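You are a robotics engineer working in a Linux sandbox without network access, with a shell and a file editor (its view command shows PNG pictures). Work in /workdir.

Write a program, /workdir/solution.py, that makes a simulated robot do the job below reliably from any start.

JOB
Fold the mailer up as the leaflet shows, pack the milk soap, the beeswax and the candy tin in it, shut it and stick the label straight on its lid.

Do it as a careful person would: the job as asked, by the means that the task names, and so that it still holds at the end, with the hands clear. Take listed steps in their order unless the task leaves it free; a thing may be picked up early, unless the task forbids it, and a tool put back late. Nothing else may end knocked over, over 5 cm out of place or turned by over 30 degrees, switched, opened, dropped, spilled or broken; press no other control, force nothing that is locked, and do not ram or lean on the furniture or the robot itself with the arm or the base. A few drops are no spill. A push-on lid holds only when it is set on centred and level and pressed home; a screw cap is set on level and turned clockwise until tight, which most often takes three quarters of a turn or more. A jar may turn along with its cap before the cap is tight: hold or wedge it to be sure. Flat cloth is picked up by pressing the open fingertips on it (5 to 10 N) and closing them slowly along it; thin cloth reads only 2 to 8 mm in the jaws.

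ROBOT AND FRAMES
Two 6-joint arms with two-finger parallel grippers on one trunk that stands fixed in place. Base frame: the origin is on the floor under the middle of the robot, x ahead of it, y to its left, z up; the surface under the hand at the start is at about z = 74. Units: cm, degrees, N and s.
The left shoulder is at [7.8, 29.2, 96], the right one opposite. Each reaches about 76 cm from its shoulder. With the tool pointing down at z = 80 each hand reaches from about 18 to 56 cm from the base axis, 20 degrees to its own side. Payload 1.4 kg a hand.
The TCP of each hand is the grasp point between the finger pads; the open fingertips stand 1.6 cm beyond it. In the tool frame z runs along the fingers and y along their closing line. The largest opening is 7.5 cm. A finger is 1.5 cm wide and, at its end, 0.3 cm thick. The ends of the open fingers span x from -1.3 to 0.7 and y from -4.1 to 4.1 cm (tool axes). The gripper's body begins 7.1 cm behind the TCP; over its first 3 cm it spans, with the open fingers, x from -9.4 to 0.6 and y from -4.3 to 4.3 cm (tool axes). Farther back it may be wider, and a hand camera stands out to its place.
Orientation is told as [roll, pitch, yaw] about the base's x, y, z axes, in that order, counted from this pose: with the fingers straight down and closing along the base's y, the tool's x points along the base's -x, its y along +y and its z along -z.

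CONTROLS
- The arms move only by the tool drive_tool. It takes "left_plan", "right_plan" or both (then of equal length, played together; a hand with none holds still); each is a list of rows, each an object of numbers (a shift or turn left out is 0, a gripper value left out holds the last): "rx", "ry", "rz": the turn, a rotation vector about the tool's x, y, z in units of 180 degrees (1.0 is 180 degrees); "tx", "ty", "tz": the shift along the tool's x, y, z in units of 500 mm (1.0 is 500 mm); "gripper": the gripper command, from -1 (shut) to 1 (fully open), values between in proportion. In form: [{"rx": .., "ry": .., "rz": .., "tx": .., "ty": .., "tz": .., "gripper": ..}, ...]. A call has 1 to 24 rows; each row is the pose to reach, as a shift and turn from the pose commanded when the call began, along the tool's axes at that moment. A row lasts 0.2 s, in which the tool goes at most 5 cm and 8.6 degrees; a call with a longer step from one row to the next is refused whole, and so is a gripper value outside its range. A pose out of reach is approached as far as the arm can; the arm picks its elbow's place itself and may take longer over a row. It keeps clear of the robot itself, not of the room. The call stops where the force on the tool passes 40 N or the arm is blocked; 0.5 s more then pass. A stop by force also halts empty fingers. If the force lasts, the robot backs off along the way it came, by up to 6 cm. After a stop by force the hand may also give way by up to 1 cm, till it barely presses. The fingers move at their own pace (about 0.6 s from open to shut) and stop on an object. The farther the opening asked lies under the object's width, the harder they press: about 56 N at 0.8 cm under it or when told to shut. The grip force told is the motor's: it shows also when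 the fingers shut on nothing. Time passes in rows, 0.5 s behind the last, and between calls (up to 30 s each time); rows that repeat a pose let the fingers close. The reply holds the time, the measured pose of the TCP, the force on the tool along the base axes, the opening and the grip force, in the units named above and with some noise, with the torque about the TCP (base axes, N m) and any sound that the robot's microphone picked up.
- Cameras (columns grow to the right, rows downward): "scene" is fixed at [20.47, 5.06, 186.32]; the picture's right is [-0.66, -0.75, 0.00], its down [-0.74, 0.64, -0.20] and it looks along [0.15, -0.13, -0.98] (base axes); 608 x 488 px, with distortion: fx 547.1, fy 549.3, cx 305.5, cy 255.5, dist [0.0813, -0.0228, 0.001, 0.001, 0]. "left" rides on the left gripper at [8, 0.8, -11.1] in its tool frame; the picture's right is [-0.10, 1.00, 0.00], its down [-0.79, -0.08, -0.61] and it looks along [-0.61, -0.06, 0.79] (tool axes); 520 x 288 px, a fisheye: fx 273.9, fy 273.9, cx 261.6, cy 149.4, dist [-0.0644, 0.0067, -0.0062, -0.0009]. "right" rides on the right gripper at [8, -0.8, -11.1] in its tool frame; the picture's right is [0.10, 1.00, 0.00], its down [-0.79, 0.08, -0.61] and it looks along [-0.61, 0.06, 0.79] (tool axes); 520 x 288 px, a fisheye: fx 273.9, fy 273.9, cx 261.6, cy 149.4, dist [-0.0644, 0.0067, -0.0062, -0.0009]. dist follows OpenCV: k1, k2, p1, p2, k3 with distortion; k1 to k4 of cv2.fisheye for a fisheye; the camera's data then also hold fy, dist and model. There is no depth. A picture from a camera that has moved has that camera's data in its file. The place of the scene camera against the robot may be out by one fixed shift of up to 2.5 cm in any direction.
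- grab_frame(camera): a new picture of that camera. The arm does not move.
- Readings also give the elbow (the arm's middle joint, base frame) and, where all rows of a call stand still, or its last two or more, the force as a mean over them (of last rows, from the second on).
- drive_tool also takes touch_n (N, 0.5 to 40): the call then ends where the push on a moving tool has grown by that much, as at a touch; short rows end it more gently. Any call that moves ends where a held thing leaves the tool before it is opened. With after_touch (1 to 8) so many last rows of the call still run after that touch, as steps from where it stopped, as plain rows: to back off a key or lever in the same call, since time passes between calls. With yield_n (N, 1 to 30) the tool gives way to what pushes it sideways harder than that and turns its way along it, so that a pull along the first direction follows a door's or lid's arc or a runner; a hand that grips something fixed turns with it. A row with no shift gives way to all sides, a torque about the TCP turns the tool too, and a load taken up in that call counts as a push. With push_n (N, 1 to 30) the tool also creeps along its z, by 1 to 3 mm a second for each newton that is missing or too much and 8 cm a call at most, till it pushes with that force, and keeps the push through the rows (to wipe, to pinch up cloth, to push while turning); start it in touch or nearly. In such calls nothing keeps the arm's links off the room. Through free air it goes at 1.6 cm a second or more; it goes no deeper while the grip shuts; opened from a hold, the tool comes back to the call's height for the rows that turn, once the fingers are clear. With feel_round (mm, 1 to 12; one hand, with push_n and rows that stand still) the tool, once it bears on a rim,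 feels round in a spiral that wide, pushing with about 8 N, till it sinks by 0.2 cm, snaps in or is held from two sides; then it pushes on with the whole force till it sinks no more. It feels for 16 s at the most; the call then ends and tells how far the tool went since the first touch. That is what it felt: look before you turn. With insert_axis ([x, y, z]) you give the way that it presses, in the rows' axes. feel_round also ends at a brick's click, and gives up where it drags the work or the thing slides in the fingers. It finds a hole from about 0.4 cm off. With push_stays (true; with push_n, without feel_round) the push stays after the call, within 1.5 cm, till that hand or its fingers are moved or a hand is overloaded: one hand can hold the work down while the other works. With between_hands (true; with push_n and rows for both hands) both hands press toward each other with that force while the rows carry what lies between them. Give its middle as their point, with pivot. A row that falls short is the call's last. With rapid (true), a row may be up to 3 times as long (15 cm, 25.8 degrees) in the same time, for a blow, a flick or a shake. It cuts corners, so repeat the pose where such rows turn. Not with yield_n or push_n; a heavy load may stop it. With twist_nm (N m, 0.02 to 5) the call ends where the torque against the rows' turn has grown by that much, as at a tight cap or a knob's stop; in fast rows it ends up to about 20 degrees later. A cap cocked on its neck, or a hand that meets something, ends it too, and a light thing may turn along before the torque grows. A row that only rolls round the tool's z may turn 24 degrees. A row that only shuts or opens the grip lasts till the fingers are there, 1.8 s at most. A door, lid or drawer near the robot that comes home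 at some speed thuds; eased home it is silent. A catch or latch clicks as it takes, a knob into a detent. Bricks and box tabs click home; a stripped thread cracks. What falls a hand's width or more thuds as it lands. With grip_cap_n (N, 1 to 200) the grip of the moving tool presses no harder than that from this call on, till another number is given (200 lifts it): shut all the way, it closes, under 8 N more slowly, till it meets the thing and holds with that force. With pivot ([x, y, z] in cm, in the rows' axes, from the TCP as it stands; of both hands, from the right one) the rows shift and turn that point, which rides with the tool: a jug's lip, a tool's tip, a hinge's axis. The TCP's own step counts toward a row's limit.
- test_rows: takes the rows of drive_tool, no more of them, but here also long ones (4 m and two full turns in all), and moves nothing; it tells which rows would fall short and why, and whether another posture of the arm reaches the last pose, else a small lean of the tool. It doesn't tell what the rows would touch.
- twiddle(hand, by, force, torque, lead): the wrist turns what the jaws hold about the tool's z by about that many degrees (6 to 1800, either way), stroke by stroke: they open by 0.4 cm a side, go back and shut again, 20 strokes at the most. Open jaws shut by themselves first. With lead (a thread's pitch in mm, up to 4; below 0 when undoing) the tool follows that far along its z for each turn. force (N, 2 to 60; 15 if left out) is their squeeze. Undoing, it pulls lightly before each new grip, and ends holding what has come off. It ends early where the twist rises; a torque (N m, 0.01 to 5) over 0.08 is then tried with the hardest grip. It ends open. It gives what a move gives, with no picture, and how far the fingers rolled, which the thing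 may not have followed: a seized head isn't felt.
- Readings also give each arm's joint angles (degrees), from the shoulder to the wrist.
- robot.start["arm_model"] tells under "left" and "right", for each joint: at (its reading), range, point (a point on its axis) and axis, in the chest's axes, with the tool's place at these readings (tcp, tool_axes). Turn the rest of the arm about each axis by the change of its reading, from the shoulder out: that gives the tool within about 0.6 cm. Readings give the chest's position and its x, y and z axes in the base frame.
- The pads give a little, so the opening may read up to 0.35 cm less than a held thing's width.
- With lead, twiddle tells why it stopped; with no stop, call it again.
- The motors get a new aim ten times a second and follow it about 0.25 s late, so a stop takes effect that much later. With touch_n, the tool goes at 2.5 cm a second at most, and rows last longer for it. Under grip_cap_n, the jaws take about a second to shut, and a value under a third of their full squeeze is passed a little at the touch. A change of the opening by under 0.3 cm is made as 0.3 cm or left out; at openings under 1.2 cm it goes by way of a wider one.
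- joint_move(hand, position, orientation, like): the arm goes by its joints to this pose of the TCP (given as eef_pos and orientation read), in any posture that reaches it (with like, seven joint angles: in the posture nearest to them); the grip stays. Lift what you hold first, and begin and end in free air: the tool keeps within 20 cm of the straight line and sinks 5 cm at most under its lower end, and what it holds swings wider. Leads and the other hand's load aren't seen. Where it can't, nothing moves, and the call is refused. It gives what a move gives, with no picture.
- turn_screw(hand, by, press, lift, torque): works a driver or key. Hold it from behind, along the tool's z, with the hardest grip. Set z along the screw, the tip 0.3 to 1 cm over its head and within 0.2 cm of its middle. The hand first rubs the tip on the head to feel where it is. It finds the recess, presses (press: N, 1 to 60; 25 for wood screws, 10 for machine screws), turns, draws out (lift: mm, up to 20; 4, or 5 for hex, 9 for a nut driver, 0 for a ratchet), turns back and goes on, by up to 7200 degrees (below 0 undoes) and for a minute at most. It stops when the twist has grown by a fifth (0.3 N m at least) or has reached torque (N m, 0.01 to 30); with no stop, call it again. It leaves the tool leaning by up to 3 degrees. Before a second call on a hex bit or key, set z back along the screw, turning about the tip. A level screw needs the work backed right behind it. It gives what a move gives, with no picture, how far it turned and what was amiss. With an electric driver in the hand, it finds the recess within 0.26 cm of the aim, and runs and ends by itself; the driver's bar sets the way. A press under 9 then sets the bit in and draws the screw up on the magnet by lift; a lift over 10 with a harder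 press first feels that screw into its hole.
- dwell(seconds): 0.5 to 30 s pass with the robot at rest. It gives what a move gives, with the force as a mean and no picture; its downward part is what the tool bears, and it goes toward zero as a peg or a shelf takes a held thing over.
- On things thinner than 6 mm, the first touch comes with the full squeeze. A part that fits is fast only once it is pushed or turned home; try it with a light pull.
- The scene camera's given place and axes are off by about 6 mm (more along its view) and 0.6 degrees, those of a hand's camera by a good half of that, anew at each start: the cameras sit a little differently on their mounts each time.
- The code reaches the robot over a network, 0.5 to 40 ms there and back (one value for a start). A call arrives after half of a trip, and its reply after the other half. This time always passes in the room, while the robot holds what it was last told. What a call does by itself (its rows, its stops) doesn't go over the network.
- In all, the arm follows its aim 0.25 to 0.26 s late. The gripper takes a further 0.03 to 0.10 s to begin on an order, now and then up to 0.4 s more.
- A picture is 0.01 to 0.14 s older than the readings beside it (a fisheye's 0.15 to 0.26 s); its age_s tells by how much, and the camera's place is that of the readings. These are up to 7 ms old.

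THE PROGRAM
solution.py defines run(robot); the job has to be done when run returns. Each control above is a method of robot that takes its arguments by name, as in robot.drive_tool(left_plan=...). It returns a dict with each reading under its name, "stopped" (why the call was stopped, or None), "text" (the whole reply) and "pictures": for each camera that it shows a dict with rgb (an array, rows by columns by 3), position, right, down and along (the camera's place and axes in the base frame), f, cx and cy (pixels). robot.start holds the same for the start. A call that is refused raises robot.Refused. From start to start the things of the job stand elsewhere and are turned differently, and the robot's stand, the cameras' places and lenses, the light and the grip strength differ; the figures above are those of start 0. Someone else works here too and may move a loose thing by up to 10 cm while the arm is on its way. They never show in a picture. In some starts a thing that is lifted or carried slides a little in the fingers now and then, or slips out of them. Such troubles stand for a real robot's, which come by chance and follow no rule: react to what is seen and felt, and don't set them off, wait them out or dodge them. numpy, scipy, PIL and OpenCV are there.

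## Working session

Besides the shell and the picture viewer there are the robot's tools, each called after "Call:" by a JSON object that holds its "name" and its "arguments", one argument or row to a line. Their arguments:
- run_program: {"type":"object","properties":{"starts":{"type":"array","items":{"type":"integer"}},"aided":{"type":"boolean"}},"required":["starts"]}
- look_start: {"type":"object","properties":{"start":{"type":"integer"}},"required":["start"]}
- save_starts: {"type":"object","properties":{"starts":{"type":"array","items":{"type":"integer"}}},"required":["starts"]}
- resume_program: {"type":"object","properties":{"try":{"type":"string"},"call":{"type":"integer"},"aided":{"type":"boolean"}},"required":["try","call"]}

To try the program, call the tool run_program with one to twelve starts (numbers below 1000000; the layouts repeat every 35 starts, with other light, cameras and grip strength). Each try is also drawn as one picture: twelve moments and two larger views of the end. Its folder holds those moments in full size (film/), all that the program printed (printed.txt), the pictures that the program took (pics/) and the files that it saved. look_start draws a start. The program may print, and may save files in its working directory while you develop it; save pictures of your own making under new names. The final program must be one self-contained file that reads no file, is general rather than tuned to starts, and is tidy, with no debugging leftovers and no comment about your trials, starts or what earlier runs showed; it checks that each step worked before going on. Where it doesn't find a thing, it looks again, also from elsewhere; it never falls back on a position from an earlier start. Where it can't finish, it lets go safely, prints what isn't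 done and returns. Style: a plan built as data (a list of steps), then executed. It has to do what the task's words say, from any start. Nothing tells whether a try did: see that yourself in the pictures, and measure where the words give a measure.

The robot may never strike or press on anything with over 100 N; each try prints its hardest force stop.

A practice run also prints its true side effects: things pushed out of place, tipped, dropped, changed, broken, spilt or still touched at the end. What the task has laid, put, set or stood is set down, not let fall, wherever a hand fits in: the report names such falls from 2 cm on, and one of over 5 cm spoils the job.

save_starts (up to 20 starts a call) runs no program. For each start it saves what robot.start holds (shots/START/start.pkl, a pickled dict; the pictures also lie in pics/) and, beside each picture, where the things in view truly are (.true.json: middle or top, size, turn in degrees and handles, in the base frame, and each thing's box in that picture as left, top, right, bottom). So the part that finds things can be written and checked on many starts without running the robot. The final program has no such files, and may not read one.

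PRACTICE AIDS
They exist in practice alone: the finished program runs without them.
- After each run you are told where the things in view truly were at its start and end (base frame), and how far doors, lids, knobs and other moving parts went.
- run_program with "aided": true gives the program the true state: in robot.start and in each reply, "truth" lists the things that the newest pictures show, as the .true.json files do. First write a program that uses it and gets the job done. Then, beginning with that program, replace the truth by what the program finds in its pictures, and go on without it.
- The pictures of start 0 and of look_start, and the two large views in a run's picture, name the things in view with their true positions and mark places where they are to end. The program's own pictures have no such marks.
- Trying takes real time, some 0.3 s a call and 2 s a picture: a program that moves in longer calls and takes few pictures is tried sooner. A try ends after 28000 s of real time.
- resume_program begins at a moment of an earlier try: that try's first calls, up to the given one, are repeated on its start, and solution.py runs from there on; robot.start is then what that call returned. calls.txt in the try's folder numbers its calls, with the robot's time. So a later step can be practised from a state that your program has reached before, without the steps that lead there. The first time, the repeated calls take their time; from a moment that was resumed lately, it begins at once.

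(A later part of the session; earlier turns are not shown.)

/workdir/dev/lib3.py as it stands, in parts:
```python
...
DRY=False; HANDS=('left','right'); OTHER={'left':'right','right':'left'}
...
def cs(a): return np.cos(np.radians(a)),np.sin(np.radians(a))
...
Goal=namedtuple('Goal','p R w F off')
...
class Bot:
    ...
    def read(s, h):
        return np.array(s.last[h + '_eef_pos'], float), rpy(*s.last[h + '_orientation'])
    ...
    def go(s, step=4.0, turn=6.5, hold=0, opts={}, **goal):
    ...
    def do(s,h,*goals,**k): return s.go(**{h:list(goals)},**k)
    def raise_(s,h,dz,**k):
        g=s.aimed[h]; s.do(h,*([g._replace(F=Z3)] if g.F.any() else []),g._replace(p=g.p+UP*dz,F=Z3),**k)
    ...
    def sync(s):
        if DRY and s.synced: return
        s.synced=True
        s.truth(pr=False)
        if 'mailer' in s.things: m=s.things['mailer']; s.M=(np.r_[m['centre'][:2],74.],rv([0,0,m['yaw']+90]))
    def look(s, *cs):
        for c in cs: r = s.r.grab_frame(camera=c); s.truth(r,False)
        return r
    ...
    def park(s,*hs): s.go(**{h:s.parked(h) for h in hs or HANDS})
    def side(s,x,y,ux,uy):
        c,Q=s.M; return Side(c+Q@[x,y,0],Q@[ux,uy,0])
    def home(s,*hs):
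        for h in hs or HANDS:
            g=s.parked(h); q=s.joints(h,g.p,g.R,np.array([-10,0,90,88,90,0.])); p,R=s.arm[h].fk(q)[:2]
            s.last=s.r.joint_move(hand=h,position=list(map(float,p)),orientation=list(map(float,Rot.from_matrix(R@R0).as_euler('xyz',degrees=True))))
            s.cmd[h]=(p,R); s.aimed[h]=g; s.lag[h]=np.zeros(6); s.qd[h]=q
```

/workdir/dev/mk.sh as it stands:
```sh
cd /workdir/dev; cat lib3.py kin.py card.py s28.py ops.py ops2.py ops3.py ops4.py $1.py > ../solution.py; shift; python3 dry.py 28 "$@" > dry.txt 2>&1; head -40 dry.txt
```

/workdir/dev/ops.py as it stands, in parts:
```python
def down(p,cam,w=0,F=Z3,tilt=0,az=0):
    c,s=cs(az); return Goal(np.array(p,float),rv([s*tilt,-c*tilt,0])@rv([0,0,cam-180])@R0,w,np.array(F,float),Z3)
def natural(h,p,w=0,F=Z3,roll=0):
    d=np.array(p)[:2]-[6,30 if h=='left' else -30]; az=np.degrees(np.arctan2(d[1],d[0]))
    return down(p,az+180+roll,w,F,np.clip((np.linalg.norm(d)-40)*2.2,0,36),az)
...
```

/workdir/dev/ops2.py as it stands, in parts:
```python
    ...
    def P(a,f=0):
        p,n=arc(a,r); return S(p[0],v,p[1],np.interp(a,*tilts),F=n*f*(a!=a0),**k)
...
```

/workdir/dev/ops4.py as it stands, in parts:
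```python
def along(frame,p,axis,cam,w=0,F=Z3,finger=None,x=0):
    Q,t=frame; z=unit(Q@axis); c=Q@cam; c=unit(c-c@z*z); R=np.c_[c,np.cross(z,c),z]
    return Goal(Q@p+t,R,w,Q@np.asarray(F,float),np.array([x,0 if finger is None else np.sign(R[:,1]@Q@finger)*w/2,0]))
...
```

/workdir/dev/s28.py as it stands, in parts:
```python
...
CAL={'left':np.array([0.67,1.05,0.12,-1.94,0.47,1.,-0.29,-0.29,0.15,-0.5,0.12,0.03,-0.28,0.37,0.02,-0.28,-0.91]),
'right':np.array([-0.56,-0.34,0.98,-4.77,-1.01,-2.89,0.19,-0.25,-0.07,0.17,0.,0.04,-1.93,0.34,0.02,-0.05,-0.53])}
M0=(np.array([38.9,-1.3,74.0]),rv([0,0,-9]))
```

```bash
cd /workdir; cat > dev/ops5.py <<'E'
def labelgrip(o,az,p,s,w=0,side=1,n=0,F=Z3,z=0,back=0):
    """o = a point, tool along az pitched down by p, tip s beyond o"""
    c,si=cs(az); u=np.array([c,si,0]); cp,sp=cs(p); ax=u*cp-UP*sp; x=np.cross(UP,u)*side; R=np.c_[x,np.cross(ax,x),ax]
    return Goal(np.array(o,float)+u*s+UP*z+(u*sp+UP*cp)*n-ax*back,R,w,np.array(F,float),Z3)
def lab(b,tag):
    t=b.things.get('label'); print(tag,t and {k:v for k,v in t.items() if k not in ('name','box')},b.last['right_grip_width'],b.last['right_contact_force'])
E
cat > dev/e28.py <<'E'
exec(open('/dev/null').read())
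def run(robot):
    import os,re
    k=int(os.environ.get('K',0)) if DRY else int((re.findall(r'(\d+)_start',os.getcwd()) or [np.random.default_rng().integers(99)])[-1])%6
    p,daz,peel=[(20,0,0),(35,0,0),(50,0,0),(65,0,0),(35,0,1),(20,-50,0)][k]; print(os.getcwd(),'variant',p,daz,peel)
    b=Bot(robot,CAL,M0); b.home(); b.look('scene'); b.sync()
    az=16; c=np.array([55.8,-31.3,81.5]); u=np.array([*cs(az),0]); v=np.cross(UP,u); o=c-u*3.0+v*(2 if daz else 0)-u*(.4 if daz else 0); sd=-1 if not daz else 1
    G=lambda s=0,w=0,**k:labelgrip(o,az+daz,p,s,w,sd,**k)
    eye=lambda t,d=14:along((np.eye(3),t),np.array([-4.,d,6]),[.15,-.8,-.55],[0,0,1],7.5)
    b.go(left=eye(c+[0,0,0],20),right=G(0,3,back=7,z=2)); b.look('right'); b.do('right',G(0,3,back=3),G(0,3),step=1,hold=1); b.look('left','right'); lab(b,'open')
    b.do('right',G(0,0),hold=4); b.look('left'); lab(b,'shut')
    for s,z in ([(-.5,.5),(-1.5,1),(-4,2),(-9,3),(-11,7)] if not peel else [(0,1),(.8,3),(2,5),(2,8),(-5,9)]):
        b.do('right',G(s,z=z),step=.7,hold=1); b.look('left'); lab(b,'pull %g %g'%(s,z))
    az2=-9; P=lambda x,z,w=0,**k:labelgrip(b.M[0]+b.M[1]@[17.6+x,0,.28],az2,35,0,w,-1,z=z,**k); t=b.M[0]+b.M[1]@[17.6,0,0]
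    b.go(left=eye(t,18),right=P(-1.8,12)); b.look('left','right'); lab(b,'over')
    for x,z in ((-1.7,5.5),(-1.7,4),(-2.4,2),(-2.9,.8)): b.do('right',P(x,z),step=.7,hold=1); b.look('left'); lab(b,'lay %g'%z)
    S=b.side(17.6,0,0,-1); b.do('left',S(0,-2.5,5,35,-10)); b.do('left',S(0,-2.5,1,35,-10),S(0,-2.5,.3,35,-10),S(0,-2.5,.3,35,-10,F=[0,0,-12]),step=.6,hold=2); b.look('right'); lab(b,'held')
    b.do('right',P(-2.9,.8,1.3,n=.6),hold=3); b.look('right'); lab(b,'opened')
    for x in (-3.6,-4.6,-6,-9): b.do('right',P(x,.8,1.3,n=.6),step=.5,hold=1); b.look('right'); lab(b,'out %g'%x)
    b.do('right',P(-12,8,1.3)); b.raise_('left',3); b.look('right'); lab(b,'free')
    for y in (0,2,-2):
        W=lambda x,z=.3,f=0:S(y,-x,z,35,-10,F=[0,0,-f]); b.do('left',W(3.8,2),W(3.8),W(3.8,f=6),W(-4,f=6),W(-4),W(-4,2),step=1); lab(b,'wiped')
    b.go(left=eye(t,12)); b.look('left','right'); lab(b,'end'); b.park()
E
sed -i 's/ops4.py \$1/ops4.py ops5.py $1/' dev/mk.sh; sed -i '1d' dev/e28.py; for k in 0 1 2 3 5; do K=$k sh dev/mk.sh e28; done
```

```text
1 joints:44 UNREACHABLE left 1.7 [ 24.12  46.14  86.95  16.79  46.58 119.  ]
1  margin 0.0
2  feeder 0.9
3  feeder 0.6
4  feeder 1.0
9 joints:44 UNREACHABLE left 3.8 [ 16.92  50.01  95.88   0.75  42.71 119.  ]
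9  margin 0.0
14 joints:44 UNREACHABLE left 5.5 [13.89 83.38 27.12 68.2  42.82 42.12]
14 joints:44 UNREACHABLE left 11.7 [22.8  80.09 27.12 67.95 53.85 14.89]
14  gap -1.4; fin-bodyS
15 joints:44 UNREACHABLE left 11.5 [22.84 83.19 27.12 64.89 54.   14.84]
15 joints:44 UNREACHABLE left 11.5 [22.85 84.34 27.12 63.73 54.05 14.84]
15  gap -1.9; bar-bar
16  gap -1.8; bodyC-bar
17  gap -1.3; bodyC-back
18  gap -0.7; bodyC-back
19  gap -0.3; bodyC-back
20  gap -0.0; bodyC-back
22 raise_:90/joints:44 UNREACHABLE left 11.6 [22.82 81.63 27.12 66.44 53.93 14.85]
22 raise_:90 gap 0.9; cam-bar
23 joints:44 UNREACHABLE left 12.5 [22.58 84.33 27.12 63.22 54.09 14.94]
23 joints:44 UNREACHABLE left 7.9 [23.88 84.43 27.12 65.44 53.91 14.59]
23 joints:44 UNREACHABLE left 6.4 [24.35 82.79 27.12 67.81 53.81 14.53]
23  gap 0.1; cam-bar
24 joints:44 UNREACHABLE left 10.7 [24.23 82.83 27.12 64.81 53.93 16.25]
24 joints:44 UNREACHABLE left 12.8 [24.2  84.37 27.12 61.78 54.08 17.1 ]
24 joints:44 UNREACHABLE left 9.0 [25.38 84.44 27.12 63.56 53.93 16.93]
24 joints:44 UNREACHABLE left 6.7 [26.16 83.65 27.12 65.39 53.82 16.92]
24  gap -1.5; cam-back
25  gap -1.4; cam-bar
26 joints:44 UNREACHABLE left 9.8 [23.12 82.79 27.12 66.32 53.92 14.45]
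26 joints:44 UNREACHABLE left 12.3 [20.93 84.28 27.12 64.64 54.14 12.76]
26 joints:44 UNREACHABLE left 9.2 [21.69 84.36 27.12 66.21 54.02 12.38]
26 joints:44 UNREACHABLE left 6.1 [22.54 84.45 27.12 67.68 53.9  12.13]
26  gap -0.7; cam-bar
28 joints:44 UNREACHABLE left 4.0 [17.41 84.55 27.12 68.74 46.12 31.36]
28 joints:44 UNREACHABLE left 18.8 [ 10.02 119.05   2.12  86.06  36.14  68.28]
28 joints:44 UNREACHABLE left 20.3 [  5.81 119.05   2.12  86.06  34.57 106.67]
28  table -14.4
29 park:113/joints:44 UNREACHABLE left 25.3 [ -4.85 119.05   2.12  86.06  50.53  48.05]
1 joints:44 UNREACHABLE left 1.4 [ 23.82  45.84  87.02  17.76  46.46 119.  ]
1  margin 0.0
2  feeder 0.7
3  feeder 0.4
4  feeder 0.9
9 joints:44 UNREACHABLE left 3.8 [ 16.92  50.01  95.88   0.75  42.71 119.  ]
9  margin 0.0
14 joints:44 UNREACHABLE left 5.5 [13.89 83.38 27.12 68.2  42.82 42.12]
14 joints:44 UNREACHABLE left 11.7 [22.8  80.09 27.12 67.95 53.85 14.89]
14  gap -1.4; fin-bodyS
15 joints:44 UNREACHABLE left 11.5 [22.84 83.19 27.12 64.89 54.   14.84]
15 joints:44 UNREACHABLE left 11.5 [22.85 84.34 27.12 63.73 54.05 14.84]
15  gap -1.9; bar-bar
16  gap -1.8; bodyC-bar
17  gap -1.3; bodyC-back
18  gap -0.7; bodyC-back
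19  gap -0.3; bodyC-back
20  gap -0.0; bodyC-back
22 raise_:90/joints:44 UNREACHABLE left 11.6 [22.82 81.63 27.12 66.44 53.93 14.85]
22 raise_:90 gap 0.9; cam-bar
23 joints:44 UNREACHABLE left 12.5 [22.58 84.33 27.12 63.22 54.09 14.94]
23 joints:44 UNREACHABLE left 7.9 [23.88 84.43 27.12 65.44 53.91 14.59]
23 joints:44 UNREACHABLE left 6.4 [24.35 82.79 27.12 67.81 53.81 14.53]
23  gap 0.1; cam-bar
24 joints:44 UNREACHABLE left 10.7 [24.23 82.83 27.12 64.81 53.93 16.25]
24 joints:44 UNREACHABLE left 12.8 [24.2  84.37 27.12 61.78 54.08 17.1 ]
24 joints:44 UNREACHABLE left 9.0 [25.38 84.44 27.12 63.56 53.93 16.93]
24 joints:44 UNREACHABLE left 6.7 [26.16 83.65 27.12 65.39 53.82 16.92]
24  gap -1.5; cam-back
25  gap -1.4; cam-bar
26 joints:44 UNREACHABLE left 9.8 [23.12 82.79 27.12 66.32 53.92 14.45]
26 joints:44 UNREACHABLE left 12.3 [20.93 84.28 27.12 64.64 54.14 12.76]
26 joints:44 UNREACHABLE left 9.2 [21.69 84.36 27.12 66.21 54.02 12.38]
26 joints:44 UNREACHABLE left 6.1 [22.54 84.45 27.12 67.68 53.9  12.13]
26  gap -0.7; cam-bar
28 joints:44 UNREACHABLE left 4.0 [17.41 84.55 27.12 68.74 46.12 31.36]
28 joints:44 UNREACHABLE left 18.8 [ 10.02 119.05   2.12  86.06  36.14  68.28]
28 joints:44 UNREACHABLE left 20.3 [  5.81 119.05   2.12  86.06  34.57 106.67]
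28  table -14.4
29 park:113/joints:44 UNREACHABLE left 25.3 [ -4.85 119.05   2.12  86.06  50.53  48.05]
1 joints:44 UNREACHABLE left 1.4 [ 23.82  45.84  87.02  17.76  46.46 119.  ]
1  margin 0.0
2  feeder 0.4
3  feeder 0.2
4  feeder 0.8
9 joints:44 UNREACHABLE left 3.8 [ 16.92  50.01  95.88   0.75  42.71 119.  ]
9  margin 0.0
14 joints:44 UNREACHABLE left 5.5 [13.89 83.38 27.12 68.2  42.82 42.12]
14 joints:44 UNREACHABLE left 11.7 [22.8  80.09 27.12 67.95 53.85 14.89]
14  gap -1.4; fin-bodyS
15 joints:44 UNREACHABLE left 11.5 [22.84 83.19 27.12 64.89 54.   14.84]
15 joints:44 UNREACHABLE left 11.5 [22.85 84.34 27.12 63.73 54.05 14.84]
15  gap -1.9; bar-bar
16  gap -1.8; bodyC-bar
17  gap -1.3; bodyC-back
18  gap -0.7; bodyC-back
19  gap -0.3; bodyC-back
20  gap -0.0; bodyC-back
22 raise_:90/joints:44 UNREACHABLE left 11.6 [22.82 81.63 27.12 66.44 53.93 14.85]
22 raise_:90 gap 0.9; cam-bar
23 joints:44 UNREACHABLE left 12.5 [22.58 84.33 27.12 63.22 54.09 14.94]
23 joints:44 UNREACHABLE left 7.9 [23.88 84.43 27.12 65.44 53.91 14.59]
23 joints:44 UNREACHABLE left 6.4 [24.35 82.79 27.12 67.81 53.81 14.53]
23  gap 0.1; cam-bar
24 joints:44 UNREACHABLE left 10.7 [24.23 82.83 27.12 64.81 53.93 16.25]
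24 joints:44 UNREACHABLE left 12.8 [24.2  84.37 27.12 61.78 54.08 17.1 ]
24 joints:44 UNREACHABLE left 9.0 [25.38 84.44 27.12 63.56 53.93 16.93]
24 joints:44 UNREACHABLE left 6.7 [26.16 83.65 27.12 65.39 53.82 16.92]
24  gap -1.5; cam-back
25  gap -1.4; cam-bar
26 joints:44 UNREACHABLE left 9.8 [23.12 82.79 27.12 66.32 53.92 14.45]
26 joints:44 UNREACHABLE left 12.3 [20.93 84.28 27.12 64.64 54.14 12.76]
26 joints:44 UNREACHABLE left 9.2 [21.69 84.36 27.12 66.21 54.02 12.38]
26 joints:44 UNREACHABLE left 6.1 [22.54 84.45 27.12 67.68 53.9  12.13]
26  gap -0.7; cam-bar
28 joints:44 UNREACHABLE left 4.0 [17.41 84.55 27.12 68.74 46.12 31.36]
28 joints:44 UNREACHABLE left 18.8 [ 10.02 119.05   2.12  86.06  36.14  68.28]
28 joints:44 UNREACHABLE left 20.3 [  5.81 119.05   2.12  86.06  34.57 106.67]
28  table -14.4
29 park:113/joints:44 UNREACHABLE left 25.3 [ -4.85 119.05   2.12  86.06  50.53  48.05]
1 joints:44 UNREACHABLE left 1.4 [ 23.82  45.84  87.02  17.76  46.46 119.  ]
1  margin 0.0
2  feeder 0.1
3  feeder -0.1
4  feeder 0.7
9 joints:44 UNREACHABLE left 3.8 [ 16.92  50.01  95.88   0.75  42.71 119.  ]
9  margin 0.0
14 joints:44 UNREACHABLE left 5.5 [13.89 83.38 27.12 68.2  42.82 42.12]
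14 joints:44 UNREACHABLE left 11.7 [22.8  80.09 27.12 67.95 53.85 14.89]
14  gap -1.4; fin-bodyS
15 joints:44 UNREACHABLE left 11.5 [22.84 83.19 27.12 64.89 54.   14.84]
15 joints:44 UNREACHABLE left 11.5 [22.85 84.34 27.12 63.73 54.05 14.84]
15  gap -1.9; bar-bar
16  gap -1.8; bodyC-bar
17  gap -1.3; bodyC-back
18  gap -0.7; bodyC-back
19  gap -0.3; bodyC-back
20  gap -0.0; bodyC-back
22 raise_:90/joints:44 UNREACHABLE left 11.6 [22.82 81.63 27.12 66.44 53.93 14.85]
22 raise_:90 gap 0.9; cam-bar
23 joints:44 UNREACHABLE left 12.5 [22.58 84.33 27.12 63.22 54.09 14.94]
23 joints:44 UNREACHABLE left 7.9 [23.88 84.43 27.12 65.44 53.91 14.59]
23 joints:44 UNREACHABLE left 6.4 [24.35 82.79 27.12 67.81 53.81 14.53]
23  gap 0.1; cam-bar
24 joints:44 UNREACHABLE left 10.7 [24.23 82.83 27.12 64.81 53.93 16.25]
24 joints:44 UNREACHABLE left 12.8 [24.2  84.37 27.12 61.78 54.08 17.1 ]
24 joints:44 UNREACHABLE left 9.0 [25.38 84.44 27.12 63.56 53.93 16.93]
24 joints:44 UNREACHABLE left 6.7 [26.16 83.65 27.12 65.39 53.82 16.92]
24  gap -1.5; cam-back
25  gap -1.4; cam-bar
26 joints:44 UNREACHABLE left 9.8 [23.12 82.79 27.12 66.32 53.92 14.45]
26 joints:44 UNREACHABLE left 12.3 [20.93 84.28 27.12 64.64 54.14 12.76]
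26 joints:44 UNREACHABLE left 9.2 [21.69 84.36 27.12 66.21 54.02 12.38]
26 joints:44 UNREACHABLE left 6.1 [22.54 84.45 27.12 67.68 53.9  12.13]
26  gap -0.7; cam-bar
28 joints:44 UNREACHABLE left 4.0 [17.41 84.55 27.12 68.74 46.12 31.36]
28 joints:44 UNREACHABLE left 18.8 [ 10.02 119.05   2.12  86.06  36.14  68.28]
28 joints:44 UNREACHABLE left 20.3 [  5.81 119.05   2.12  86.06  34.57 106.67]
28  table -14.4
29 park:113/joints:44 UNREACHABLE left 25.3 [ -4.85 119.05   2.12  86.06  50.53  48.05]
1 joints:44 UNREACHABLE left 2.3 [ 24.63  46.66  86.82  15.12  46.8  119.  ]
1  margin 0.0
2  margin 1.5; feeder 1.2
3  feeder 0.9
4  feeder 1.2
7 joints:44 UNREACHABLE right 0.9 [ 23.43  27.8  153.34 -56.36 142.22 115.11]
7  margin 0.0
8 joints:44 UNREACHABLE right 1.8 [ 26.67  15.1  154.65 -42.41 144.84 115.11]
8  margin 0.0
9 joints:44 UNREACHABLE left 6.4 [ 25.28  51.16  89.25  -0.43  47.71 119.  ]
9 joints:44 UNREACHABLE left 4.4 [ 18.72  50.03  94.95   0.08  43.72 119.  ]
9 joints:44 UNREACHABLE left 1.9 [ 11.58  50.59  97.28   3.96  39.97 119.  ]
9 joints:44 UNREACHABLE right 10.0 [ 30.65  15.63 146.86 -23.57 146.72 115.11]
9 joints:44 UNREACHABLE right 23.6 [ 34.    19.55 136.6   -4.52 141.56 115.11]
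9 joints:44 UNREACHABLE right 34.3 [ 35.84  24.24 132.78  -5.31 133.72 115.11]
9 joints:44 UNREACHABLE right 43.9 [ 37.8   33.16 130.65 -17.82 128.28 115.11]
9  margin 0.0
10  margin 0.0
15 joints:44 UNREACHABLE left 5.5 [13.89 83.38 27.12 68.2  42.82 42.12]
15 joints:44 UNREACHABLE left 11.7 [22.8  80.09 27.12 67.95 53.85 14.89]
15  gap -1.4; fin-bodyS
16 joints:44 UNREACHABLE left 11.5 [22.84 83.19 27.12 64.89 54.   14.84]
16 joints:44 UNREACHABLE left 11.5 [22.85 84.34 27.12 63.73 54.05 14.84]
16  gap -1.9; bar-bar
17  gap -1.8; bodyC-bar
18  gap -1.3; bodyC-back
19  gap -0.7; bodyC-back
20  gap -0.3; bodyC-back
21  gap -0.0; bodyC-back
23 raise_:90/joints:44 UNREACHABLE left 11.6 [22.82 81.63 27.12 66.44 53.93 14.85]
23 raise_:90 gap 0.9; cam-bar
24 joints:44 UNREACHABLE left 12.5 [22.58 84.33 27.12 63.22 54.09 14.94]
24 joints:44 UNREACHABLE left 7.9 [23.88 84.43 27.12 65.44 53.91 14.59]
24 joints:44 UNREACHABLE left 6.4 [24.35 82.79 27.12 67.81 53.81 14.53]
24  gap 0.1; cam-bar
25 joints:44 UNREACHABLE left 10.7 [24.23 82.83 27.12 64.81 53.93 16.25]
25 joints:44 UNREACHABLE left 12.8 [24.2  84.37 27.12 61.78 54.08 17.1 ]
25 joints:44 UNREACHABLE left 9.0 [25.38 84.44 27.12 63.56 53.93 16.93]
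25 joints:44 UNREACHABLE left 6.7 [26.16 83.65 27.12 65.39 53.82 16.92]
25  gap -1.5; cam-back
```

```bash
cd /workdir; python3 - <<'E'
s=open('dev/e28.py').read()
s=s.replace("eye=lambda t,d=14:along((np.eye(3),t),np.array([-4.,d,6]),[.15,-.8,-.55],[0,0,1],7.5)","eye=lambda t,d=14:down(t+[-3,d,5],95,7.5,tilt=36,az=-75)")
s=s.replace("17.6","8").replace("S(0,-2.5,5,35,-10)","W(2.5,5)").replace("b.do('left',S(0,-2.5,1,35,-10),S(0,-2.5,.3,35,-10),S(0,-2.5,.3,35,-10,F=[0,0,-12])","b.do('left',W(2.5,1),W(2.5),W(2.5,f=12)")
s=s.replace("S=b.side(8,0,0,-1); ","y=0; W=lambda x,z=.3,f=0:natural('left',b.M[0]+b.M[1]@[8+x,y,z],0,[0,0,-f]); ").replace("W=lambda x,z=.3,f=0:S(y,-x,z,35,-10,F=[0,0,-f]); ","")
s=s.replace("(20,-50,0)","(20,-35,0)").replace("sd=-1 if not daz else 1","sd=-1").replace("eye(c+[0,0,0],20)","eye(c+[-2,0,0],19)")
open('dev/e28.py','w').write(s)
E
for k in 0 3 5; do K=$k sh dev/mk.sh e28 | head -14; done
```

```text
2  feeder 0.9
3  feeder 0.6
4  feeder 1.0
11  gap 0.3; back-j5
12  gap 0.2; back-j5
13  gap 0.6; back-j5
14  gap -0.7; cam-j5
15  gap -2.4; cam-bodyS
16  gap -1.9; brk-bodyS
17  gap -2.1; brk-bodyS
18  gap -1.6; brk-bodyS
19  gap -1.6; bodyC-slant
20  gap -1.5; bodyC-slant
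23  gap -1.4; cam-back
2  feeder 0.1
3  feeder -0.1
4  feeder 0.7
11  gap 0.3; back-j5
12  gap 0.2; back-j5
13  gap 0.6; back-j5
14  gap -0.7; cam-j5
15  gap -2.4; cam-bodyS
16  gap -1.9; brk-bodyS
17  gap -2.1; brk-bodyS
18  gap -1.6; brk-bodyS
19  gap -1.6; bodyC-slant
20  gap -1.5; bodyC-slant
23  gap -1.4; cam-back
2  feeder 1.2
3  feeder 1.0
4  feeder 1.3
11  gap 0.3; back-j5
12  gap 0.2; back-j5
13  gap 0.6; back-j5
14  gap -0.7; cam-j5
15  gap -2.4; cam-bodyS
16  gap -1.9; brk-bodyS
17  gap -2.1; brk-bodyS
18  gap -1.6; brk-bodyS
19  gap -1.6; bodyC-slant
20  gap -1.5; bodyC-slant
23  gap -1.4; cam-back
```

```bash
cd /workdir; python3 - <<'E'
s=open('dev/e28.py').read()
s=s.replace("natural('left',b.M[0]+b.M[1]@[8+x,y,z],0,[0,0,-f])","down(b.M[0]+b.M[1]@[8+x,y,z],95,0,[0,0,-f],44,-85)").replace("eye(t,18)","eye(t+[3,0,0],20)").replace("b.do('left',W(2.5,5))","b.do('left',W(2.5,4))")
s=s.replace("b.do('right',P(-12,8,1.3));","b.do('right',P(-12,8,1.3),P(-12,8,1.3)._replace(p=np.array([40,-25,86.])));")
open('dev/e28.py','w').write(s)
E
for k in 5 0; do K=$k sh dev/mk.sh e28 | head -14; done
```

```text
2  feeder 1.2
3  feeder 1.0
4  feeder 1.3
15  gap -0.4; bodyC-back
16  gap -0.8; back-slant
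17  gap -0.0; back-slant
18  gap 0.7; back-slant
dry ok, unreachable rows 0 time 60.5 calls 29
2  feeder 0.9
3  feeder 0.6
4  feeder 1.0
15  gap -0.4; bodyC-back
16  gap -0.8; back-slant
17  gap -0.0; back-slant
18  gap 0.7; back-slant
dry ok, unreachable rows 0 time 61.5 calls 29
```

```bash
cd /workdir; sed -i 's/W(2.5,f=12)/W(3,f=6)/; s/W(2.5/W(3/g; s/\[0,0,-f\],44,-85)/[0,0,-f],44,-95)/; s/y,z\],95,0/y,z],85,0/' dev/e28.py; K=0 sh dev/mk.sh e28 | head
```

```text
2  feeder 0.9
3  feeder 0.6
4  feeder 1.0
16  gap 0.9; bodyC-back
dry ok, unreachable rows 0 time 61.1 calls 29
```

Call:
{"name": "run_program", "arguments": {
  "starts": [28,28,28,28,28,28],
  "aided": true
}}

```text
start 28: the program ran to its end; ended at 64 s after 56 calls; force stops 0; side effects: none; picture: runs/044_start28/film.png
truly, at the start (base frame, cm): mailer middle [38.9, -1.3, 74.1], turned -99.0 degrees; milk soap middle [42.3, 24.6, 75.0], turned -20.0 degrees; mailer inside top [39.3, -1.3, 74.3], turned -99.0 degrees; beeswax middle [56.7, 21.8, 74.8], turned -180.0 degrees; candy tin middle [59.3, 37.0, 74.9], turned -98.0 degrees; label middle [55.8, -31.3, 81.5], turned -74.0 degrees; mailer right inner wall middle [35.9, -20.8, 74.1], turned to 0.0 degrees (shut 90.0, open 0.0); mailer right wall top middle [36.5, -17.3, 74.1], turned to 0.0 degrees (shut 90.0, open 0.0); mailer right outer wall middle [37.0, -13.7, 74.1], turned to -0.0 degrees (shut 90.0, open 0.0); label feeder middle [59.4, -30.2, 77.7], turned -74.0 degrees; mailer right front ear middle [28.5, -11.3, 74.1], turned to -0.0 degrees (shut 90.0, open 0.0); mailer right back ear middle [45.8, -14.0, 74.1], turned to 0.0 degrees (shut 90.0, open 0.0)
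truly, at the end (base frame, cm): mailer middle [24.3, -0.2, 74.2], turned -94.0 degrees; milk soap middle [42.3, 24.6, 75.0], turned -20.0 degrees; mailer inside top [24.7, -0.2, 74.3], turned -94.0 degrees; beeswax middle [56.7, 21.8, 74.8], turned -180.0 degrees; candy tin middle [59.3, 37.0, 74.9], turned -98.0 degrees; label middle [32.3, -0.5, 74.4], turned -94.0 degrees; mailer left inner wall middle [25.6, 19.5, 74.2], turned to 0.0 degrees (shut 90.0, open 0.0); mailer right inner wall middle [23.1, -19.9, 74.2], turned to 0.0 degrees (shut 90.0, open 0.0); mailer left wall top middle [25.3, 16.0, 74.2], turned to 0.0 degrees (shut 90.0, open 0.0); mailer right wall top middle [23.3, -16.4, 74.2], turned to 0.0 degrees (shut 90.0, open 0.0); mailer left outer wall middle [25.1, 12.4, 74.2], turned to -0.0 degrees (shut 90.0, open 0.0); mailer right outer wall middle [23.6, -12.8, 74.2], turned to 0.0 degrees (shut 90.0, open 0.0); mailer right back ear middle [32.4, -12.2, 74.2], turned to 0.2 degrees (shut 90.0, open 0.0); mailer left front ear middle [16.3, 11.8, 74.2], turned to 0.0 degrees (shut 90.0, open 0.0); mailer left back ear middle [33.8, 10.7, 74.2], turned to 0.0 degrees (shut 90.0, open 0.0); label feeder middle [59.4, -30.2, 77.7], turned -74.0 degrees
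truly, parts that move: mailer right inner wall turns from 90 (shut) to 0 (open) degrees: 0 at the start, 0 to 0 on the way, 0 at the end; mailer right wall top turns from 90 (shut) to 0 (open) degrees: 0 at the start, 0 to 0 on the way, 0 at the end; mailer right outer wall turns from 90 (shut) to 0 (open) degrees: -0 at the start, -0 to 0.3 on the way, 0 at the end; mailer right front ear turns from 90 (shut) to 0 (open) degrees: -0 at the start, -0 to 0.2 on the way, 0.2 at the end; mailer right back ear turns from 90 (shut) to 0 (open) degrees: 0 at the start, 0 to 0.2 on the way, 0.2 at the end; mailer left inner wall turns from 90 (shut) to 0 (open) degrees: 0 at the start, 0 to 0 on the way, 0 at the end; mailer left wall top turns from 90 (shut) to 0 (open) degrees: 0 at the start, 0 to 0 on the way, 0 at the end; mailer left front ear turns from 90 (shut) to 0 (open) degrees: -0 at the start, -0 to -0 on the way, 0 at the end
.1]
pull -9 3 {'centre': [46.2, -34.1, 82.4], 'size': [6.0, 9.0, 0.0], 'yaw': -74.0, 'tilt': 55, 'foot_top_z': [78.7, 86.0]} 0.03 [1.5, -0.1, -1.5]
pull -11 7 {'centre': [44.0, -34.7, 86.2], 'size': [6.0, 9.0, 0.0], 'yaw': -73.0, 'tilt': 55, 'foot_top_z': [82.5, 89.9]} 0.03 [1.3, 0.4, -1.3]
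over {'centre': [46.8, -2.1, 84.2], 'size': [6.0, 9.0, 0.0], 'yaw': -98.0, 'tilt': 43, 'foot_top_z': [81.2, 87.2]} 0.03 [-2.6, -4.1, 0.8]
lay 5.5 {'centre': [46.8, -2.2, 77.5], 'size': [6.0, 9.0, 0.0], 'yaw': -98.0, 'tilt': 42, 'foot_top_z': [74.6, 80.5]} 0.03 [-0.2, 0.3, 0.7]
lay 4 {'centre': [47.2, -2.3, 76.6], 'size': [6.0, 9.0, 0.0], 'yaw': -98.0, 'tilt': 30, 'foot_top_z': [74.3, 78.9]} 0.03 [-0.5, -1.7, 0.8]
lay 2 {'centre': [47.1, -2.3, 75.7], 'size': [6.0, 9.0, 0.0], 'yaw': -99.0, 'tilt': 16, 'foot_top_z': [74.3, 77.2]} 0.03 [-0.2, -0.3, 2.3]
lay 0.8 {'centre': [46.9, -2.3, 75.2], 'size': [6.0, 9.0, 0.0], 'yaw': -99.0, 'tilt': 0, 'foot_top_z': [74.3, 76.1]} 0.03 [-0.8, 0.2, 1.7]
held {'centre': [46.9, -2.4, 75.2], 'size': [6.0, 9.0, 0.0], 'yaw': -99.0, 'tilt': 0, 'foot_top_z': [74.3, 76.1]} 0.03 [2.0, 0.6, -0.1]
opened {'centre': [46.7, -2.4, 75.0], 'size': [6.0, 9.0, 0.0], 'yaw': -99.0, 'tilt': 0, 'foot_top_z': [74.3, 75.7]} 1.34 [-0.7, 2.0, -0.8]
out -3.6 {'centre': [46.7, -2.3, 74.9], 'size': [6.0, 9.0, 0.0], 'yaw': -99.0, 'tilt': 0, 'foot_top_z': [74.3, 75.5]} 1.32 [1.5, 1.5, -1.1]
out -4.6 {'centre': [46.6, -2.3, 74.5], 'size': [6.0, 9.0, 0.0], 'yaw': -99.0, 'tilt': 0, 'foot_top_z': [74.3, 74.7]} 1.32 [1.5, 0.7, -1.7]
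out -6 {'centre': [46.6, -2.3, 74.4], 'size': [6.0, 9.0, 0.0], 'yaw': -99.0, 'tilt': 0, 'foot_top_z': [74.3, 74.5]} 1.32 [0.7, 1.8, -0.3]
out -9 {'centre': [46.6, -2.3, 74.4], 'size': [6.0, 9.0, 0.0], 'yaw': -99.0, 'tilt': 0, 'foot_top_z': [74.3, 74.5]} 1.32 [1.0, 1.0, -2.1]
free {'centre': [46.6, -2.4, 74.4], 'size': [6.0, 9.0, 0.0], 'yaw': -99.0, 'tilt': 0, 'foot_top_z': [74.3, 74.5]} 1.32 [0.6, -0.1, -0.9]
wiped {'centre': [46.6, -2.4, 74.4], 'size': [6.0, 9.0, 0.0], 'yaw': -99.0, 'tilt': 0, 'foot_top_z': [74.3, 74.5]} 1.32 [1.0, 0.4, -0.6]
wiped {'centre': [46.6, -2.4, 74.4], 'size': [6.0, 9.0, 0.0], 'yaw': -99.0, 'tilt': 0, 'foot_top_z': [74.3, 74.5]} 1.32 [1.3, 1.5, -1.3]
wiped {'centre': [46.6, -2.4, 74.4], 'size': [6.0, 9.0, 0.0], 'yaw': -99.0, 'tilt': 0, 'foot_top_z': [74.3, 74.5]} 1.32 [0.4, 0.7, -0.2]
end {'centre': [32.3, -0.5, 74.4], 'size': [6.0, 9.0, 0.0], 'yaw': -94.0, 'tilt': 0, 'foot_top_z': [74.3, 74.5]} 1.32 [0.8, 0.7, 0.2]
```

```bash
cd /workdir; head -8 runs/044_start28/printed.txt | sed "s/'size': \[6.0, 9.0, 0.0\], //"; ls runs/044_start28/pics/*.png | xargs -n1 basename | tr '\n' ' '; cat dev/mont.py
```

```text
/workdir/runs/044_start28 variant 50 0 0
open {'centre': [55.8, -31.3, 81.5], 'yaw': -74.0, 'tilt': 0, 'foot_top_z': [81.4, 81.6]} 2.91 [-2.1, -0.8, 0.4]
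shut {'centre': [56.4, -31.2, 82.7], 'yaw': -74.0, 'tilt': 0, 'foot_top_z': [81.5, 83.8]} 0.03 [-5.4, 0.0, 3.4]
pull -0.5 0.5 {'centre': [56.2, -31.2, 82.7], 'yaw': -73.0, 'tilt': 0, 'foot_top_z': [81.5, 83.8]} 0.03 [3.6, 0.2, -0.4]
pull -1.5 1 {'centre': [54.8, -31.5, 82.7], 'yaw': -73.0, 'tilt': 1, 'foot_top_z': [81.5, 83.9]} 0.03 [2.6, 0.9, -0.6]
pull -4 2 {'centre': [52.3, -32.3, 83.2], 'yaw': -73.0, 'tilt': 18, 'foot_top_z': [81.5, 84.8]} 0.03 [2.3, 0.5, -1.1]
pull -9 3 {'centre': [46.2, -34.1, 82.4], 'yaw': -74.0, 'tilt': 55, 'foot_top_z': [78.7, 86.0]} 0.03 [1.5, -0.1, -1.5]
pull -11 7 {'centre': [44.0, -34.7, 86.2], 'yaw': -73.0, 'tilt': 55, 'foot_top_z': [82.5, 89.9]} 0.03 [1.3, 0.4, -1.3]
000_left.png 000_right.png 000_scene.png 003_scene.png 005_right.png 008_left.png 009_right.png 011_left.png 013_left.png 015_left.png 018_left.png 020_left.png 022_left.png 025_left.png 026_right.png 028_left.png 030_left.png 033_left.png 035_left.png 039_right.png 041_right.png 043_right.png 045_right.png 047_right.png 050_right.png 053_right.png 063_left.png 064_right.png import sys,cv2,numpy as np,glob,os
# mont.py run out cols scale names...
run,cols,sc=sys.argv[1],int(sys.argv[2]),float(sys.argv[3])
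d=sorted(glob.glob(f'/workdir/runs/{run}*'))[-1]
fs=[]
for n in sys.argv[4:]:
    if ':' in n:
        a,b=n.split(':'); cam=''
        if ',' in b: b,cam=b.split(',')
        fs+=[f for f in sorted(glob.glob(d+f'/pics/*{cam}.png')) if int(a)<=int(os.path.basename(f).split('_')[0])<=int(b)]
    else: fs+=sorted(glob.glob(d+f'/pics/{n}*.png')) or sorted(glob.glob(d+f'/{n}*.png'))
ims=[]
for f in fs:
    i=cv2.imread(f); i=cv2.resize(i,None,fx=sc,fy=sc,interpolation=cv2.INTER_CUBIC if sc>1 else cv2.INTER_AREA)
    cv2.putText(i,os.path.basename(f)[:-4],(4,16),0,.55,(0,255,255),2); ims.append(i)
rows=[]
for k in range(0,len(ims),cols):
    r=ims[k:k+cols]; H=max(i.shape[0] for i in r)
    rows.append(np.hstack([np.pad(i,((0,H-i.shape[0]),(0,0),(0,0))) for i in r]))
W=max(r.shape[1] for r in rows)
cv2.imwrite('/workdir/dev/v.jpg',np.vstack([np.pad(r,((0,0),(0,W-r.shape[1]),(0,0))) for r in rows]),[1,90])
```

```bash
cd /workdir; python3 dev/mont.py 044 3 1 005 008 009 011 015 018 020 025 026 035 039 045
```

```text
(no output)
```

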